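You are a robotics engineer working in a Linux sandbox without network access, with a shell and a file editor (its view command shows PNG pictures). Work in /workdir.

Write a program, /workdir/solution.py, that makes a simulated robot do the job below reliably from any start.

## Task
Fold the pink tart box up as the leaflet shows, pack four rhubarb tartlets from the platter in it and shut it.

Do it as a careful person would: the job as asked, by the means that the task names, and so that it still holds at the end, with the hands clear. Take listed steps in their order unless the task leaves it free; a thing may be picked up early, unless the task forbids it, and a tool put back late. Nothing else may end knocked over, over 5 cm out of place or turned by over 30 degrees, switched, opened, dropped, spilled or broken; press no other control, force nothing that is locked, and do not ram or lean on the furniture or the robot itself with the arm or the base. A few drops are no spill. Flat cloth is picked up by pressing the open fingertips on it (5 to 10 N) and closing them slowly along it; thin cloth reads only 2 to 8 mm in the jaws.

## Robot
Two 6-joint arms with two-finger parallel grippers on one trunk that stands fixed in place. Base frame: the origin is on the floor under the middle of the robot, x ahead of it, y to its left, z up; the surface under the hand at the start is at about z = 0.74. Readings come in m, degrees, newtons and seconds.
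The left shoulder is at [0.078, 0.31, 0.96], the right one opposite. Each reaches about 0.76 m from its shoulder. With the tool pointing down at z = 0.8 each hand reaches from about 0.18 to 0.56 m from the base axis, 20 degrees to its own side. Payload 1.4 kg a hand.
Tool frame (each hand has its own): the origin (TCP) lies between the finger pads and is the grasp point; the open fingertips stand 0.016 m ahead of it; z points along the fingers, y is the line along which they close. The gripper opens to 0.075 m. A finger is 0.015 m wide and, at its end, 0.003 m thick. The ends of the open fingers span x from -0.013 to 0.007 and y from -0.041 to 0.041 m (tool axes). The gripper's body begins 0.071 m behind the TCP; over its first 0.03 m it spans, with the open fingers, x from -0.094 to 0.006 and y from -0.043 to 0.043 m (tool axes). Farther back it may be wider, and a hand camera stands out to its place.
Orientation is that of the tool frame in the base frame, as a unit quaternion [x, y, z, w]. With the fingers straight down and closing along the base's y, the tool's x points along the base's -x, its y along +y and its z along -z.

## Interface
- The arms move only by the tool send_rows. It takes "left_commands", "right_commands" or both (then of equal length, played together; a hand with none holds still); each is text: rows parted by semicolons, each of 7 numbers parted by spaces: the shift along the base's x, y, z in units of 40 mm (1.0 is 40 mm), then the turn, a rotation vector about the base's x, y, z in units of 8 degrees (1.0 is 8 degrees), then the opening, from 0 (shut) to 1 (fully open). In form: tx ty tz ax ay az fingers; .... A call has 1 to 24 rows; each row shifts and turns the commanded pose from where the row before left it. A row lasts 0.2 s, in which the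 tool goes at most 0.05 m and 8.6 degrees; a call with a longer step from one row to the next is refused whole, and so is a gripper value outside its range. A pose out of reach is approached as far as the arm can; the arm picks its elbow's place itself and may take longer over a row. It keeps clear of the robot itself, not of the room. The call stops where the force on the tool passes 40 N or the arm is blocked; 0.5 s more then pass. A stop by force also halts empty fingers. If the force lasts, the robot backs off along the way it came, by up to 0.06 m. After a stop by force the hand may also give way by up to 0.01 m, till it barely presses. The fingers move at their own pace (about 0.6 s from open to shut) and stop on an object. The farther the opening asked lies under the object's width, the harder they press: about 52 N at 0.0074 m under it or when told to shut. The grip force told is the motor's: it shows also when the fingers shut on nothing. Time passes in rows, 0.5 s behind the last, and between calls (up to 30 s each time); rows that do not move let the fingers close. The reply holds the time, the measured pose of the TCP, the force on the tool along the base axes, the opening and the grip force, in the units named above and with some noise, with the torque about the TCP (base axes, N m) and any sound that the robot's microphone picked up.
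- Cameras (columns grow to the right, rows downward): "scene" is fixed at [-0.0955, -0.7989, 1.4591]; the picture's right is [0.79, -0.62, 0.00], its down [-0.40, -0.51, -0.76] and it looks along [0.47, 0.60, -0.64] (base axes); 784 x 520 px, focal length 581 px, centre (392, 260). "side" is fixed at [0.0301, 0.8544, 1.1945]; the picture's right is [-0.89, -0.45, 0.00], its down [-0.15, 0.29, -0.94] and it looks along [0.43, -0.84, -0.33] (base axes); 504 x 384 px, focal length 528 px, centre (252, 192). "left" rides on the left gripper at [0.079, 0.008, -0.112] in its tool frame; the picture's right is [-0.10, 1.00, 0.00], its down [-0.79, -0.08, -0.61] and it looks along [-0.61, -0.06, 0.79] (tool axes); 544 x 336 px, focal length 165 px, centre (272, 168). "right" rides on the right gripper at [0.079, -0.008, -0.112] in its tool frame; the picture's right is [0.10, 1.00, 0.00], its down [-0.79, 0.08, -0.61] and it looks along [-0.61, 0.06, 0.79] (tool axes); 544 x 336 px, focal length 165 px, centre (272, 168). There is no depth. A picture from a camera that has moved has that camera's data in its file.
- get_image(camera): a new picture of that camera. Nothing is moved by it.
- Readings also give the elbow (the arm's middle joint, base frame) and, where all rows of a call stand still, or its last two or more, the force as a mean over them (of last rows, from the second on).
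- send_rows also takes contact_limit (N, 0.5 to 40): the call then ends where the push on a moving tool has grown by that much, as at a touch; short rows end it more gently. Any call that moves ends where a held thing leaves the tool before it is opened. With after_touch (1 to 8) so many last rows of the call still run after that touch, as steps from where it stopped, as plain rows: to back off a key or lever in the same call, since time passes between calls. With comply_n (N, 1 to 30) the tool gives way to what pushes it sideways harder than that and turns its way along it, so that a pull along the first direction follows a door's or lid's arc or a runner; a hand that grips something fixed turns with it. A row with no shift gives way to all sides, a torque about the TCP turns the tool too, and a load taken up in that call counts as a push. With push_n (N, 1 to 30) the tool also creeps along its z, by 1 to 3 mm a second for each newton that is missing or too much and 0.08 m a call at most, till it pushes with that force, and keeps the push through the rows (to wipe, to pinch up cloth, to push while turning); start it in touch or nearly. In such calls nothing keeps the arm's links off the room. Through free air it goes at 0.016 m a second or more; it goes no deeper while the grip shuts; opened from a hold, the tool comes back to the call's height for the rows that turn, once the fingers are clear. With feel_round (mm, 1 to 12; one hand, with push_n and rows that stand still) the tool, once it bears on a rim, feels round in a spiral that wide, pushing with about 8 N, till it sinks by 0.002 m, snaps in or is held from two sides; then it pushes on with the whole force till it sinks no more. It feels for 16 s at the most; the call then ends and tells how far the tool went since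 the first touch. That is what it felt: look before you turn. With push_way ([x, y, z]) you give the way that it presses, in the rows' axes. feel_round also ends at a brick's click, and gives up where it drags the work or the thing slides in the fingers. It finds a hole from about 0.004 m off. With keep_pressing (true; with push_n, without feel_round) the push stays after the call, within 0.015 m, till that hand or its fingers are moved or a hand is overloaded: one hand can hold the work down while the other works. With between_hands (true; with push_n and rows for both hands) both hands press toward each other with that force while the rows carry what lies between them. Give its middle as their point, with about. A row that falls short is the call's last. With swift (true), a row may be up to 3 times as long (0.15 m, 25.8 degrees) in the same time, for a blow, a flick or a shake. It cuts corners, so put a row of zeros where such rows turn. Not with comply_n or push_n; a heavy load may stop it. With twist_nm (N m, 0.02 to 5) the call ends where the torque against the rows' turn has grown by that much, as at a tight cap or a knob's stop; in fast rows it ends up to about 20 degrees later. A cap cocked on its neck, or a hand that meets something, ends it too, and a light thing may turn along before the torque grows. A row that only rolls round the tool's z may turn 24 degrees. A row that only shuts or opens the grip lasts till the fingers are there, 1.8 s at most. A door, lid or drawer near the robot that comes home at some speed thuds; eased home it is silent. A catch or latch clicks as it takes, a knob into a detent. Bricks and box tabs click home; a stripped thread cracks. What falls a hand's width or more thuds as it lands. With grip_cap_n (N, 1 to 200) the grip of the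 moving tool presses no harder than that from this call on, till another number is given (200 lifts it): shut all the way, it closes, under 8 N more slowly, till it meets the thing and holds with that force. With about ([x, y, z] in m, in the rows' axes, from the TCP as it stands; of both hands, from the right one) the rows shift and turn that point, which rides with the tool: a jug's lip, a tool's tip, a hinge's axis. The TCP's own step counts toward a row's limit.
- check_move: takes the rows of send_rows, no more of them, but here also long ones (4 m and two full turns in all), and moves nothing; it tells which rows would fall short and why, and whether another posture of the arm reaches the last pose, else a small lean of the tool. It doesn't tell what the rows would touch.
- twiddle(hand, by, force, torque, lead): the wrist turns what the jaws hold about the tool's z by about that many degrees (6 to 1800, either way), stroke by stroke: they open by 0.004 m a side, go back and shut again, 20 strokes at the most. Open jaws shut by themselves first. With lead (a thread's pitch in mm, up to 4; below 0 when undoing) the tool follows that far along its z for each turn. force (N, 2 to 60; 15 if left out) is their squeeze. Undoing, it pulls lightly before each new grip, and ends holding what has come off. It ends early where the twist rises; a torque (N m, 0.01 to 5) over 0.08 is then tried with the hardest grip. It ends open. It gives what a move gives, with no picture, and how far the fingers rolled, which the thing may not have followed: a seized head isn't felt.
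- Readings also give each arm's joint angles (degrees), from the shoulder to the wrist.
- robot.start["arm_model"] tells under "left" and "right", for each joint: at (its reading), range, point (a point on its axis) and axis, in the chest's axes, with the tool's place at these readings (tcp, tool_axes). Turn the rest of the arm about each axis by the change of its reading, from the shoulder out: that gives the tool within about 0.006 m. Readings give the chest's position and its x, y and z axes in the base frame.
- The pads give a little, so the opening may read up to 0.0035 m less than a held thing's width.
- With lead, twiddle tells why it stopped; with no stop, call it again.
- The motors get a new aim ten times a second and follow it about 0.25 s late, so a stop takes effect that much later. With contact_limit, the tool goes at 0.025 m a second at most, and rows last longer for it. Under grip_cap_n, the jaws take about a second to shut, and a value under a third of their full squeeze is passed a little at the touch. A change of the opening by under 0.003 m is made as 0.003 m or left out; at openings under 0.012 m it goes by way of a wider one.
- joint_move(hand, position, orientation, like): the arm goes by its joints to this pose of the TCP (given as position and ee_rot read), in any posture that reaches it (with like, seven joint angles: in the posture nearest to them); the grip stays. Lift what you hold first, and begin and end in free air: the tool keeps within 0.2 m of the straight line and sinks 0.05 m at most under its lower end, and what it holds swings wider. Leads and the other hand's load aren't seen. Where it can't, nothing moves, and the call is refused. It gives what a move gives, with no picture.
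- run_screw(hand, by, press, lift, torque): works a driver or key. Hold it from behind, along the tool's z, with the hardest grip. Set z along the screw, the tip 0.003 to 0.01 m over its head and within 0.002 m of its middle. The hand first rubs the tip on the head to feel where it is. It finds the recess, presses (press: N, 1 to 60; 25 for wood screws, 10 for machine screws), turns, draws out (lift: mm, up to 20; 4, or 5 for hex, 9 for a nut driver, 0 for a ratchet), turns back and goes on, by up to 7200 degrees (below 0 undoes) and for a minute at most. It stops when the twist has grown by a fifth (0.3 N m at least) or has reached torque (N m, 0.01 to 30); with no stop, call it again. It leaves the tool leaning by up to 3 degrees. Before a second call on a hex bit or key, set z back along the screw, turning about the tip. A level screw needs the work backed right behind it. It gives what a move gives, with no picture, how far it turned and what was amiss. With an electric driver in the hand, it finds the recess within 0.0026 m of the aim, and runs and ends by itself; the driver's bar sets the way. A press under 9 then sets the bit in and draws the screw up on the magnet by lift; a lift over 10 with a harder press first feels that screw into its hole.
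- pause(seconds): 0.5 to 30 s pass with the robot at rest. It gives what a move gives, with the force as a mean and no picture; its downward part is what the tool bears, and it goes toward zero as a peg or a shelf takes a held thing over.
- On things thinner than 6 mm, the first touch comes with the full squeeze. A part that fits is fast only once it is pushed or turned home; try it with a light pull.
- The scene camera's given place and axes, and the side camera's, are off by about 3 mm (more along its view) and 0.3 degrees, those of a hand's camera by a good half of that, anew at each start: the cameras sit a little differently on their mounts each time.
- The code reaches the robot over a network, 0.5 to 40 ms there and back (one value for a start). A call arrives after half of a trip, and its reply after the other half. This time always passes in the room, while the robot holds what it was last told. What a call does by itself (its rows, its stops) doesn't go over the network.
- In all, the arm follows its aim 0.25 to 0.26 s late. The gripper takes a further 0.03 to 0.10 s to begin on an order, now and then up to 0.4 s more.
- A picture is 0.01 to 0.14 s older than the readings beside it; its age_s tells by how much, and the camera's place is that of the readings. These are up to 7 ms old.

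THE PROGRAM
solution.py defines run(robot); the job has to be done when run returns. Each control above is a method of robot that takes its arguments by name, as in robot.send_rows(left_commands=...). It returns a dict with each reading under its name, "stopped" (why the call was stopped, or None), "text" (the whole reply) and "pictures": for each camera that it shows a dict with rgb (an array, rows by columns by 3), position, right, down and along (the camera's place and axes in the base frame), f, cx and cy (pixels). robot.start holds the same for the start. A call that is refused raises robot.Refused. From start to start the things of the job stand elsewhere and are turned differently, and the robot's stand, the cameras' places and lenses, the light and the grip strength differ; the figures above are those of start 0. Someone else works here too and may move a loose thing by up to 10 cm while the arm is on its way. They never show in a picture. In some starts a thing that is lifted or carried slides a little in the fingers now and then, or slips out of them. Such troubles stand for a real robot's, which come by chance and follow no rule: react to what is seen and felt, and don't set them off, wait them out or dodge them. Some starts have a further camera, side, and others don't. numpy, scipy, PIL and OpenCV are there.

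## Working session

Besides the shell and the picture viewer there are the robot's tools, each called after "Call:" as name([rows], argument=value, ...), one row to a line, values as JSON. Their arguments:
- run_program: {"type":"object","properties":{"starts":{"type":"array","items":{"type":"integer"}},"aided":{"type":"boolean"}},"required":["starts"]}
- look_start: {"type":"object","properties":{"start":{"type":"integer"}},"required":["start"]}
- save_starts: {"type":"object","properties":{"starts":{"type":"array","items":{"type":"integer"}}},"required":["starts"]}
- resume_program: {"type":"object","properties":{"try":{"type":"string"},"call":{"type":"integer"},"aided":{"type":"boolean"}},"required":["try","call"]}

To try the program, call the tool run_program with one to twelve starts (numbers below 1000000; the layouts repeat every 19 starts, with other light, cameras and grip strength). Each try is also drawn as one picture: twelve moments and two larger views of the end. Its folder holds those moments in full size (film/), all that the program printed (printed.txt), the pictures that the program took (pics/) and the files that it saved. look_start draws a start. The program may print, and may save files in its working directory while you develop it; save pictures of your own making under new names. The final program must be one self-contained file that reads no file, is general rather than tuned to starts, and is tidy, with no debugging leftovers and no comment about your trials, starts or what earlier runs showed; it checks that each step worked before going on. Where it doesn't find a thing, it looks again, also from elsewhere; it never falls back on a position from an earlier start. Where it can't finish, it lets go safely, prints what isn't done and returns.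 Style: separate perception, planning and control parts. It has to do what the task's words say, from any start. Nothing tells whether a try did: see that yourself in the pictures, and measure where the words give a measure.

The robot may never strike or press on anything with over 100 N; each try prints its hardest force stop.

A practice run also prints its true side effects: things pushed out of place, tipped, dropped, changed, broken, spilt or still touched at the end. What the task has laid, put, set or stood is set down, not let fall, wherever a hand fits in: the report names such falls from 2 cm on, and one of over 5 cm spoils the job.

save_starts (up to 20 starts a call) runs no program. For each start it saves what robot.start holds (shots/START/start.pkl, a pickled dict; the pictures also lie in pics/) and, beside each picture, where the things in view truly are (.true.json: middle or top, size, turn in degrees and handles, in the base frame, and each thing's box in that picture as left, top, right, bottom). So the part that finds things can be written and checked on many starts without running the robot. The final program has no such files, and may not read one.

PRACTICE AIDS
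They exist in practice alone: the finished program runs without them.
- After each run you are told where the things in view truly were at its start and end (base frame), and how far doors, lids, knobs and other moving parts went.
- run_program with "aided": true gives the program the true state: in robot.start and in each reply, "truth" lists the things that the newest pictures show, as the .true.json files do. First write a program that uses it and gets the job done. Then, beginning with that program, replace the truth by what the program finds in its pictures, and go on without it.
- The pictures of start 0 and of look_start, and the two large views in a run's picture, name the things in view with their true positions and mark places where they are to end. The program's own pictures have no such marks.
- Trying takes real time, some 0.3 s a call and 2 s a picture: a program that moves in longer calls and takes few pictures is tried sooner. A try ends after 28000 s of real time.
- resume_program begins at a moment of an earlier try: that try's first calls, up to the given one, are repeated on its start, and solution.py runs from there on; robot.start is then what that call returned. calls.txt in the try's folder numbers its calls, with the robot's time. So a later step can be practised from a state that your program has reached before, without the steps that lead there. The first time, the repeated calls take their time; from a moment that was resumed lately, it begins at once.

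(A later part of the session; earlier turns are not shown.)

```bash
cd /workdir && ls && wc -l src/*.py exp/dev.py exp/e24.py && cat exp/e24.py && cat exp/dev.py
```

```text
__pycache__
cal16.pkl
exp
fake.py
fits.pkl
lib.py
mk.sh
pics
runs
shots
show.py
solution.py
src
start0
t1.py
t10.py
t11.py
t12.py
t13.py
t14.py
t15.py
t16.py
t17.py
t18.py
t2.py
t20.py
t3.py
t4.py
t5.py
t6.py
t7.py
t8.py
t9.py
t_dim.py
t_kin.py
true_poses.pkl
v
vp.py
   83 src/a_geometry.py
  129 src/b_arm.py
  100 src/c_box.py
   54 src/d_vision.py
   79 src/d_vision2.py
  170 src/d_vision3.py
  257 src/e_plan.py
  196 src/e_plan2.py
  210 src/f_control.py
  314 src/g_job.py
   99 exp/dev.py
    4 exp/e24.py
 1695 total
def run(robot):
    job=back(robot,'048_start16/ears'); A=lambda: job.tracker.angles; rig=job.rig
    job.lift_front(job.prepare(lift_step(A()))); job.release(); ck(job,'lifted')
    job.roll_in(job.prepare(roll_step(A()))); job.release(); ck(job,'rolled')
import pickle, time, os
np.set_printoptions(precision=4,suppress=True,linewidth=200)
TN={'right side':'near','left side':'far','front wall':'front','wall top':'top','inner wall':'inner','back wall':'back','lid':'lid','lid flap':'flap',
    'right front ear':'near front ear','right back ear':'near back ear','left front ear':'far front ear','left back ear':'far back ear','right lid wing':'near wing','left lid wing':'far wing'}
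SH={'near':'N','far':'F','front':'fr','top':'top','inner':'in','back':'bk','lid':'lid','flap':'flap','near front ear':'NF','near back ear':'NB','far front ear':'FF','far back ear':'FB','near wing':'NW','far wing':'FW'}
def truth_of(r):
    ang={}; box=None
    for t in r.get('truth') or []:
        if t['name'][14:] in TN and 'now' in t: ang[TN[t['name'][14:]]]=t['now']
        if t['name']=='pink tart box': box=[*t['centre'],(t['yaw']%360)-180,t['tilt']]
    return box,ang
def short(ang): return ' '.join(f'{SH[k]}={ang[k]:.0f}' for k in SH if k in ang and abs(ang[k])>0.6)
class Spy:
    def __init__(s,robot,n=0): s._r=robot; s.start=robot.start; s.Refused=robot.Refused; s.n=n; s.last=robot.start; s.t=0
    def __getattr__(s,k):
        f=getattr(s._r,k)
        def g(**kw):
            s.n+=1; r=f(**kw); s.last=r; s.t=r.get('time_s',s.t)
            for kk,v in r.items():
                if not kk.startswith(('left_','right_','chest','left joints','right joints')) and kk not in('text','time_s','truth','pictures','taken','stops so far') and not kk.startswith('stopped in') and v: print('   !',s.n,kk[:30],str(v).replace('stopped in ','')[:60])
            return r
        return g
def checkpoint(rig,name,extra=None):
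    r=rig.robot; rig.robot=None; rep=rig.reply; rig.reply=None
    pickle.dump((r.n,flat((rig,extra),{})),open(name+'.ck','wb')); rig.robot=r; rig.reply=rep
    print('CHECKPOINT',name,'call',r.n,'t',r.t)
def flat(o,seen):
    if isinstance(o,dict): return {k:flat(v,seen) for k,v in o.items()}
    if type(o) in (list,tuple): return type(o)(flat(v,seen) for v in o)
    if hasattr(o,'__dict__') and type(o).__name__ in globals():
        if id(o) in seen: return {'__ref':id(o)}
        seen[id(o)]=1
        return {'__cls':type(o).__name__,'__id':id(o),'d':flat(o.__dict__,seen)}
    return o
def unflat(o,seen):
    if isinstance(o,dict):
        if '__ref' in o: return seen[o['__ref']]
        if '__cls' in o:
            x=object.__new__(globals()[o['__cls']]); seen[o['__id']]=x; x.__dict__.update(unflat(o['d'],seen)); return x
        return {k:unflat(v,seen) for k,v in o.items()}
    if type(o) in (list,tuple): return type(o)(unflat(v,seen) for v in o)
    return o
def restore(robot,path):
    n,f=pickle.load(open(path,'rb')); rig,extra=unflat(f,{})
    if robot: rig.robot=Spy(robot,n); rig.reply=robot.start
    return rig,extra
def snap(rig,name):
    p=rig.picture(name); d=rig.robot.last['pictures'][name]
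    pickle.dump((name,d,p.joints,p.widths,truth_of(rig.robot.last),flat(rig.tracker,{})),open(f'p{rig.robot.n:04d}_{name}.pk','wb'))
    return p
def tipof(rig,h): return apply(inverse(rig.tracker.box)@h.pose,[0,0,TIP])*1e3
def tell(rig,tag,h=None):
    b,a=truth_of(rig.robot.last)
    print(rig.robot.n,tag,*(() if h is None else ('tip',tipof(rig,h).round(1),'F',h.force,'w',round(h.width*1e3,1))),b,short(a))
def tlook(rig,names,shift=0.003,reaches=(16,10,6,4,3,2)):
    ps=[]; tr=rig.tracker
    for n in names:
        ps.append(snap(rig,n))
        for k,v in truth_of(rig.robot.last)[1].items(): tr.expect_crease(k,v,0.5)
    tr.expect_box(shift=shift); f=tr.update(ps,reaches)
    print(rig.robot.n,'look',names,round(f,2),tr['place'][:2],np.degrees(tr['place'][2]).round(1),truth_of(rig.robot.last)[0],short(tr.angles))

class FakeTable:
    def distance(s,p):
        leaf=0.6+0.3*(p[...,2]-TABLE)-p[...,0]
        plat=np.hypot(np.maximum(length(p[...,:2]-(0.332,0.267))-0.12,0),np.maximum(p[...,2]-0.775,0))
        return np.minimum(leaf,plat)
    def support(s,p): return np.minimum(p[...,0]-0.2,p[...,1]+0.62)
def start16(robot):
    rig=Rig(Spy(robot)); tr=rig.tracker
    tr.state,tr.covariance=pickle.load(open('/workdir/cal16.pkl','rb'))
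    for h in rig.hands.values(): h.goal=h.q
    return Job(rig,FakeTable())
def _note(job,tag,h,*more):
    rig=job.rig; T=inverse(rig.tracker.box)@h.pose; b,a=truth_of(rig.robot.last)
    I=lambda v:','.join(str(round(x)) for x in v)
    old=job.__dict__.setdefault('seen',{}); ch={k:v for k,v in a.items() if abs(v-old.get(k,0))>1.5}; old.update(ch)
    db='' if not b else I(np.r_[apply(inverse(rig.tracker.box),np.array(b[:3])-(.003,0,0))[:2]*1e3,b[3]-np.degrees(rig.tracker['place'][2])])+(f' tilt{b[4]}' if b[4]>1 else '')
    print(rig.robot.n,tag,I(apply(T,(-.0035,0,TIP))*1e3),f"t{np.degrees(np.arcsin(T[2,1])):.1f} w{h.width*1e3:.1f} F{I(h.force)} g{rig.reply[h.side+'_grasp_force']:.0f} b{db}",*[f'{SH[k]}={v:.0f}' for k,v in ch.items()],*more)
Job.note=_note
def _look(job,*names):
    rig=job.rig; ps=[]; tr=rig.tracker
    for n in names:
        ps.append(snap(rig,n))
        for k,v in truth_of(rig.robot.last)[1].items(): tr.expect_crease(k,v,0.5)
    b=truth_of(rig.robot.last)[0]; old=tr['place'].copy()
    tr.expect_box([b[0]-.003,b[1],np.radians(b[3]-.5)] if b else None,0.003); f=tr.update(ps)
    print(f'L{f:.1f}',end=' ')
Job.look=_look
def ck(job,name):
    job.planner.random=None; checkpoint(job.rig,name,job); job.planner.random=np.random.default_rng(0)
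def back(robot,path):
    rig,job=restore(robot,'/workdir/runs/'+path+'.ck'); job.planner.random=np.random.default_rng(0); return job
def fine(job,tag,h,name,stroke):
    rig=job.rig; P=PANELS[name]; b,a=truth_of(rig.robot.last)
    B=placed(b[0]-.003,b[1],np.radians(b[3]-.5)) if 0 else job.tracker.box
    T=inverse(B)@h.pose; u=lambda s:(lambda p:(round((p-P.pivot)@P.outward*1e3),round(p[2]*1e3,1)))(apply(T,fingertip(stroke.rotation,h.width,s*P.outward)))
    if tag=='0': job.b0=np.array(b[:3]) if b else job.tracker.box[:3,3]
    print(tag,'in',*u(-1),'out',*u(1),'t',round(np.degrees(np.arcsin(T[:3,2]@P.outward)),1),'w',round(h.width*1e3,1),'F',round(h.force@B[:3,:3]@P.outward),round(h.force[2]),'g',rig.reply[h.side+'_grasp_force'],'box',b and round((b[:3]-job.b0)@B[:3,:3]@P.outward*1e3),'ang',a.get(name))
```

```bash
cd /workdir && cat src/g_job.py
```

```text
SET_TIME = 3.5  # seconds that a crease takes to set


class Job:
    """The steps of the job, each checked by sight or touch."""

    def __init__(self, rig, table):
        self.rig, self.tracker, self.table = rig, rig.tracker, table
        self.planner = Planner(self.tracker, table)

    def travel(self, hand, tool, opening=None):
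        other = self.rig.other(hand)
        end, margin = hand.arm.solve(tool)
        if margin < -2:
            raise Stuck(f"the {hand.side} hand does not reach")
        width = max(hand.width, opening or 0)
        stops = self.planner.route(hand.side, hand.goal, end, width, self.planner.standing(other))
        path = [q for a, b in zip([hand.goal, *stops], stops) for q in joint_path(hand.arm, a, b)]
        if not self.rig.follow(hand, path, opening):
            raise Stuck(f"the {hand.side} arm was stopped")

    def park(self, hand):
        outward = np.sign(hand.model.points[0, 1]) * 25
        spot = hand.model.points[0] + 0.24 * heading(outward) + 0.06 * Z
        if length(hand.pose[:3, 3] - spot) > 0.03:
            self.travel(hand, pose(turn_deg(Z, outward) @ DOWN, spot))

    def begin(self, stroke, opening=FULL_OPEN):
        """Bring a hand to the first pose of its stroke, with the other arm out of the way."""
        hand = self.rig.hands[stroke.side]
        other = self.rig.other(hand)
        balls = other.arm.balls(other.q, other.width)
        if not other.holding and gap(balls, self.planner.sweep(stroke, self.tracker.box)[0]) < 0.08:
            self.park(other)
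        self.travel(hand, self.tracker.box @ stroke.tools[0], opening)
        return hand

    def press(self, hand, tool, force, sideways=0, tolerance=0.0025):
        """Set the fingertips down at a pose and lean on them. Returns the push that it takes."""
        rig = self.rig
        rig.glide(hand, shifted(tool, 0.008 * Z), step=0.015)
        rig.settle(hand, shifted(tool, 0.007 * Z), tolerance)
        rig.glide(hand, shifted(tool, -0.003 * Z), step=0.006, grip_cap_n=200)
        rig.glide(hand, [hand.pose] * 3, push=[-0.45 * force * Z, -0.8 * force * Z, sideways - force * Z])

    def carried(self, hand, grip):
        """The box has gone along with a hand that had the pose `grip` in the box frame."""
        rotation = hand.pose[:3, :3] @ grip[:3, :3].T
        rotation = turn(Z * np.arctan2(rotation[1, 0] - rotation[0, 1], rotation[0, 0] + rotation[1, 1]))
        self.box_at(pose(rotation, apply(hand.pose, TIP * Z) - rotation @ apply(grip, TIP * Z)))

    def box_at(self, box, shift=0.005):
        self.tracker.expect_box([*box[:2, 3], np.arctan2(box[1, 0], box[0, 0])], shift)

    def let_off(self, hand):
        """Ease a push before lifting, so that the hand does not spring."""
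        here = hand.pose
        self.rig.glide(hand, here, push=-3 * Z, rest=1)
        self.rig.glide(hand, [shifted(here, 0.006 * Z), shifted(here, 0.075 * Z)], step=0.02)

    def pinch_up(self, hand, stroke, tilt):
        """Lift a panel off the table: squeeze it from rim to hinge and tilt the hand."""
        rig, panel, box = self.rig, stroke.panel, self.tracker.box
        outward, width = box[:3, :3] @ panel.outward, panel.depth + 0.003
        self.press(hand, box @ outer_pose(stroke, -2.2, FULL_OPEN, panel.depth + 0.008), PINCH_PUSH, -3 * outward)
        self.note('down', hand)
        widths = np.arange(width - 0.0025, FULL_OPEN - 0.003, 0.0031)[::-1]
        rig.send(hand, [hand.aim] * len(widths), widths)
        self.note('shut', hand)
        tip = apply(inverse(box) @ hand.pose, fingertip(stroke.rotation, hand.width, panel.outward))
        box = shifted(box, ((tip - panel.pivot) @ panel.outward - panel.depth) * outward)
        rig.glide(hand, [box @ pinch_pose(stroke, t, width, 0.003) for t in np.arange(0, tilt + 1, 3)],
                  push=-PINCH_PUSH * Z - 3 * outward)
        self.note('tilted', hand)
        rig.glide(hand, box @ pinch_pose(stroke, tilt, width + 0.01, 0), width + 0.01, -4 * Z, rest=1)
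        self.box_at(box)

    def clasp(self, hand, stroke, rest, degrees, force=4):
        """Shut the jaws on a slanting panel, which stands it up."""
        rig, panel, box = self.rig, stroke.panel, self.tracker.box
        bite = min(BITE, panel.depth * np.sin(np.radians(rest)) - CARD)
        first = box @ clasp_pose(stroke, rest, bite)[0]
        rig.glide(hand, [shifted(hand.target, 0.008 * Z), shifted(first, 0.008 * Z), first], FULL_OPEN,
                  np.outer([0, 0, bite < BITE], -3 * Z), degrees=8)
        slants = np.linspace(1 / np.tan(np.radians(rest)), 1 / np.tan(np.radians(degrees)), 7)
        tools, widths = zip(*[clasp_pose(stroke, np.degrees(np.arctan2(1, s)), bite) for s in slants])
        rig.glide(hand, box @ np.array(tools), np.where(np.array(widths) > 0.011, np.array(widths) - 0.004, 0), -force * Z, step=0.02, rest=1)
        self.note('clasped', hand)
        self.carried(hand, tools[-1])
        return tools, widths

    def unclasp(self, hand, tools, widths):
        self.rig.glide(hand, self.tracker.box @ np.array(tools[-2:-4:-1]), widths[-2:-4:-1], step=0.008)

    def carry(self, hand, goal):
        """Slide the box by a wall that a hand holds."""
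        grip = inverse(self.tracker.box) @ hand.pose
        self.rig.glide(hand, [box @ grip for box in line(self.tracker.box, goal, 0.015, 4)], push=-2 * Z, step=0.04)
        self.carried(hand, grip)
        self.note('carried', hand)

    def bend(self, hand, stroke, start, end):
        """Turn a clasped panel about its hinge."""
        angles = np.linspace(start, end, 2 + int(abs(end - start) / 7))[1:]
        tools = [self.tracker.box @ face_pose(stroke, a) for a in angles]
        self.rig.glide(hand, tools, push=-4 * Z, degrees=8, rest=1)
        self.note('bent', hand)

    def let_go(self, hand, opening=0.03):
        self.rig.glide(hand, [hand.target] * 2 + [backed(hand.target, 0.07)], opening, step=0.02)

    def raise_panel(self, stroke):
        name, tilt = stroke.name, stroke.tilt
        hand = self.begin(stroke)
        self.look(hand.side)
        self.pinch_up(hand, stroke, tilt)
        self.unclasp(hand, *self.clasp(hand, stroke, 13, 70))
        self.rig.glide(hand, [hand.target] * 2 + [self.tracker.box @ stroke.tools[0]], FULL_OPEN, step=0.02)
        self.tracker.expect_crease(name, 28)
        self.look(hand.side)

    def flatten(self, stroke):
        rig, name = self.rig, stroke.name
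        hand = self.begin(stroke)
        self.look(hand.side)
        self.press(hand, self.tracker.box @ stroke.way[0], PIN_PUSH)
        self.note('planted', hand)
        box = self.tracker.box
        box = shifted(box, apply(hand.pose, TIP * Z) - apply(box @ stroke.way[0], TIP * Z))
        for part in (slice(1, 6), slice(6, None), slice(-3, None, -2)):
            rig.glide(hand, box @ stroke.way[part], stroke.widths[part], -PIN_PUSH * Z, degrees=8, rest=1)
            if part.start == 6:
                rig.wait(SET_TIME); self.note('ploughed', hand)
        self.let_off(hand)
        self.tracker.expect_crease(name, 90)
        self.look(hand.side); self.note('free', hand)

    def crease(self, stroke, degrees):
        name = stroke.name
        hand = self.begin(stroke)
        self.clasp(hand, stroke, slope_of(name, self.tracker.angles), 90, 2)
        if hand.width < 0.0008:
            raise Stuck("empty")
        back = max(78, rest_angle(degrees) + 4)
        self.bend(hand, stroke, 90, degrees)
        self.rig.wait(SET_TIME)
        self.bend(hand, stroke, degrees, back)
        self.carried(hand, face_pose(stroke, back))
        self.let_go(hand)
        self.tracker.expect_crease(name, rest_angle(degrees))
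        self.look(hand.side); self.note('free', hand)

    def lift_front(self, stroke):
        rig = self.rig
        hand = self.begin(stroke, 0.04)
        self.look(hand.side)
        box = self.tracker.box
        rig.glide(hand, box @ stroke.lift[1], step=0.015)
        rig.grip(hand, 0.0, grip_cap_n=200)
        for tool in box @ stroke.lift[2:-2]:
            rig.insist(hand, tool)
        self.note('lift', hand)
        rig.wait(SET_TIME)
        rig.glide(hand, box @ stroke.lift[-2], rest=1)
        rig.glide(hand, box @ stroke.lift[[-2, -2, -1]], 0.03, step=0.02)
        self.tracker.expect_crease("front", 20)
        self.look(hand.side)
        box = self.tracker.box
        rig.glide(hand, box @ stroke.shove[:2], FULL_OPEN, step=0.02, degrees=8)
        rig.settle(hand, box @ stroke.shove[1], 0.003)
        rig.glide(hand, box @ stroke.shove[2:-2], push=np.outer([2, 3, 2, 0], Z) - 5 * box[:3, 1], step=0.006, rest=1)
        rig.wait(SET_TIME); self.note('shove', hand)
        rig.glide(hand, box @ stroke.shove[-2:], step=0.015)
        self.tracker.expect_crease("front", 50)
        self.look(hand.side); self.note('free', hand)

    def roll_in(self, stroke):
        rig = self.rig
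        hand = self.begin(stroke)
        self.look(hand.side)
        box = self.tracker.box
        inward = -box[:3, 1]
        rig.glide(hand, box @ stroke.shove[1], step=0.02)
        rig.glide(hand, box @ stroke.shove[2:4], push=4 * inward - 2 * Z, step=0.006, rest=1)
        self.note('pushed', hand)
        rig.glide(hand, box @ stroke.shove[4], push=4 * inward - 1.5 * Z, step=0.006, rest=1)
        self.note('tilted', hand); self.stroke = stroke; ck(self, 'shoved')
        self.roll_on(hand, stroke)

    def roll_on(self, hand, stroke):
        rig, box = self.rig, self.tracker.box
        inward = -box[:3, 1]
        for tool, width, down in zip(box @ stroke.roll, stroke.widths, (1.5, 2, 3, 3, 3)):
            rig.glide(hand, tool, [width], 4 * inward - down * Z, step=0.005, degrees=4, rest=1)
            snap(rig, hand.side); self.note('roll', hand)
        rig.grip(hand, 0.0, grip_cap_n=200)
        snap(rig, hand.side); self.note('shut', hand); ck(self, 'shut')
        for tilt in (0, -6, 6):
            rig.glide(hand, box @ about(stroke.hinge + 0.025 * Z, X, tilt) @ stroke.roll[-1], push=-15 * Z, rest=1)
            snap(rig, hand.side); self.note('rock', hand)
        self.let_go(hand, 0.04)
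        self.look(hand.side); self.note('free', hand)

    def move_box(self, goal):
        """Slide the box toward a pose by one of its side walls."""
        planner, box, angles = self.planner, self.tracker.box, self.tracker.angles
        way = np.array(line(box, goal, 0.02, 6))
        strokes = [s for name in ("near", "far") if angles[name] > 20 for s in hold_strokes(name, 86)]
        strokes = planner.ranked(clear_of_card(strokes, angles), box)
        reaches = [(np.minimum.accumulate(planner.rate(s, way)) > 0).sum() for s in strokes]
        if not any(reaches):
            raise Stuck("no hand can slide the box")
        stroke, goal = strokes[np.argmax(reaches)], way[max(reaches) - 1]
        self.park(self.rig.other(self.rig.hands[stroke.side]))
        hand = self.begin(stroke)
        self.clasp(hand, stroke, min(angles[stroke.name], 80), 90, 2)
        self.carry(hand, goal)
        self.let_go(hand, 0.06)
        self.look(hand.side)

    def hold(self, stroke):
        """Steady the box by one of its panels, or by standing on its back ears."""
        if stroke.kind == "straddle":
            return self.square_up(stroke)
        hand = self.begin(stroke, 0.0 if stroke.kind == "pin" else 0.04)
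        self.look(hand.side)
        tool = self.tracker.box @ stroke.tools[1]
        if stroke.kind == "pin":
            self.press(hand, tool, stroke.push[1], tolerance=0.005)
        else:
            self.rig.glide(hand, tool, step=0.015)
            self.rig.grip(hand, 0.0, grip_cap_n=200)
        hand.holding = stroke
        self.note('held', hand)
        return hand

    def square_up(self, stroke):
        """One hand holds a side wall upright till the other stands on both back ears."""
        rig, planner, tracker = self.rig, self.planner, self.tracker
        grips = [s for wall in ("near", "far") for s in hold_strokes(wall, 91, (0.065, 0.04)) if s.side != stroke.side]
        grips = planner.ranked(clear_of_card(grips, tracker.angles), tracker.box, planner.sweep(stroke, tracker.box))
        if not grips:
            raise Stuck("no hand reaches a side wall")
        helper = self.hold(grips[0])
        tracker.expect_crease(grips[0].name, 90, 2)
        hand = self.begin(stroke)
        self.look(hand.side)
        box, angles, loose = tracker.box, tracker.angles, "near" if grips[0].name == "far" else "far"
        tools = [box @ shifted(stroke.tools[1], ear_seat(loose, a, angles) - ear_seat(loose, 92, angles))
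                 for a in np.linspace(angles[loose], 92, 4)]
        rig.glide(hand, shifted(tools[0], 0.008 * Z), step=0.015)
        rig.settle(hand, shifted(tools[0], 0.007 * Z), 0.0025)
        rig.glide(hand, tools, push=-2 * Z, step=0.005, rest=1)
        self.note('on ears', hand)
        rig.glide(hand, [hand.pose] * 2, push=np.outer((0.5, 1), -stroke.push[1] * Z))
        hand.holding = stroke
        self.note('squared', hand)
        self.let_go(helper)
        helper.holding = None
        self.look(helper.side); self.note('free', helper)
        return hand

    def release(self):
        for hand in self.rig.hands.values():
            if hand.holding:
                if np.any(hand.holding.push):
                    self.let_off(hand)
                else:
                    self.let_go(hand)
                hand.holding = None
                self.look(hand.side)

    def prepare(self, step, later=()):
        """Get the box to where a step can be done and have it steadied. Returns the stroke."""
        planner, tracker = self.planner, self.tracker
        for hand in self.rig.hands.values():
            if hand.holding and any(np.allclose(h.tools, hand.holding.tools, atol=0.1)
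                                    for h in step.holders or []):
                strokes = [s for s in step.strokes if s.side != hand.side]
                for stroke in planner.ranked(strokes, tracker.box, planner.standing(hand)):
                    return stroke
        self.release()
        for _ in range(4):
            choice = planner.choose(step, tracker.box, 0.1)
            if choice:
                if choice[1]:
                    self.hold(choice[1])
                return choice[0]
            t0 = time.time(); goal = planner.best_place([step, *later]); print('goal', goal[:2, 3], round(np.degrees(np.arcsin(goal[1, 0]))), round(time.time() - t0), 's')
            self.move_box(goal)
        raise Stuck("the hands do not reach")

    def fold_ear(self, stroke):
        rig, name, ear = self.rig, stroke.name, PANELS[stroke.name]
        print(name, stroke.side, stroke.degrees, stroke.upright, round(stroke.cost, 2))
        hand = self.begin(stroke, 0.04)
        self.look(hand.side)
        box, angles = self.tracker.box, self.tracker.angles
        grip = stroke.tools[1]
        slant = 0.036 * np.radians(stroke.upright - angles[ear.parent]) * PANELS[ear.parent].outward
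        rig.glide(hand, box @ shifted(grip, slant), step=0.015)
        rig.glide(hand, [hand.target, box @ grip], 0.0, rest=2, grip_cap_n=200)
        self.note('gripped', hand)
        rest = rest_angle(stroke.degrees)
        for degrees in (np.arange(stroke.degrees, max(angles[name], -12), -7.5)[::-1], np.arange(stroke.degrees, rest, -7.5)):
            rig.glide(hand, [box @ ear_pose(stroke, a) for a in degrees], degrees=8.2, rest=1)
            if degrees[-1] == stroke.degrees:
                rig.wait(SET_TIME)
                self.note('twisted', hand)
        self.let_go(hand)
        self.tracker.expect_crease(name, rest)
        self.look(hand.side); self.note('free', hand)
```

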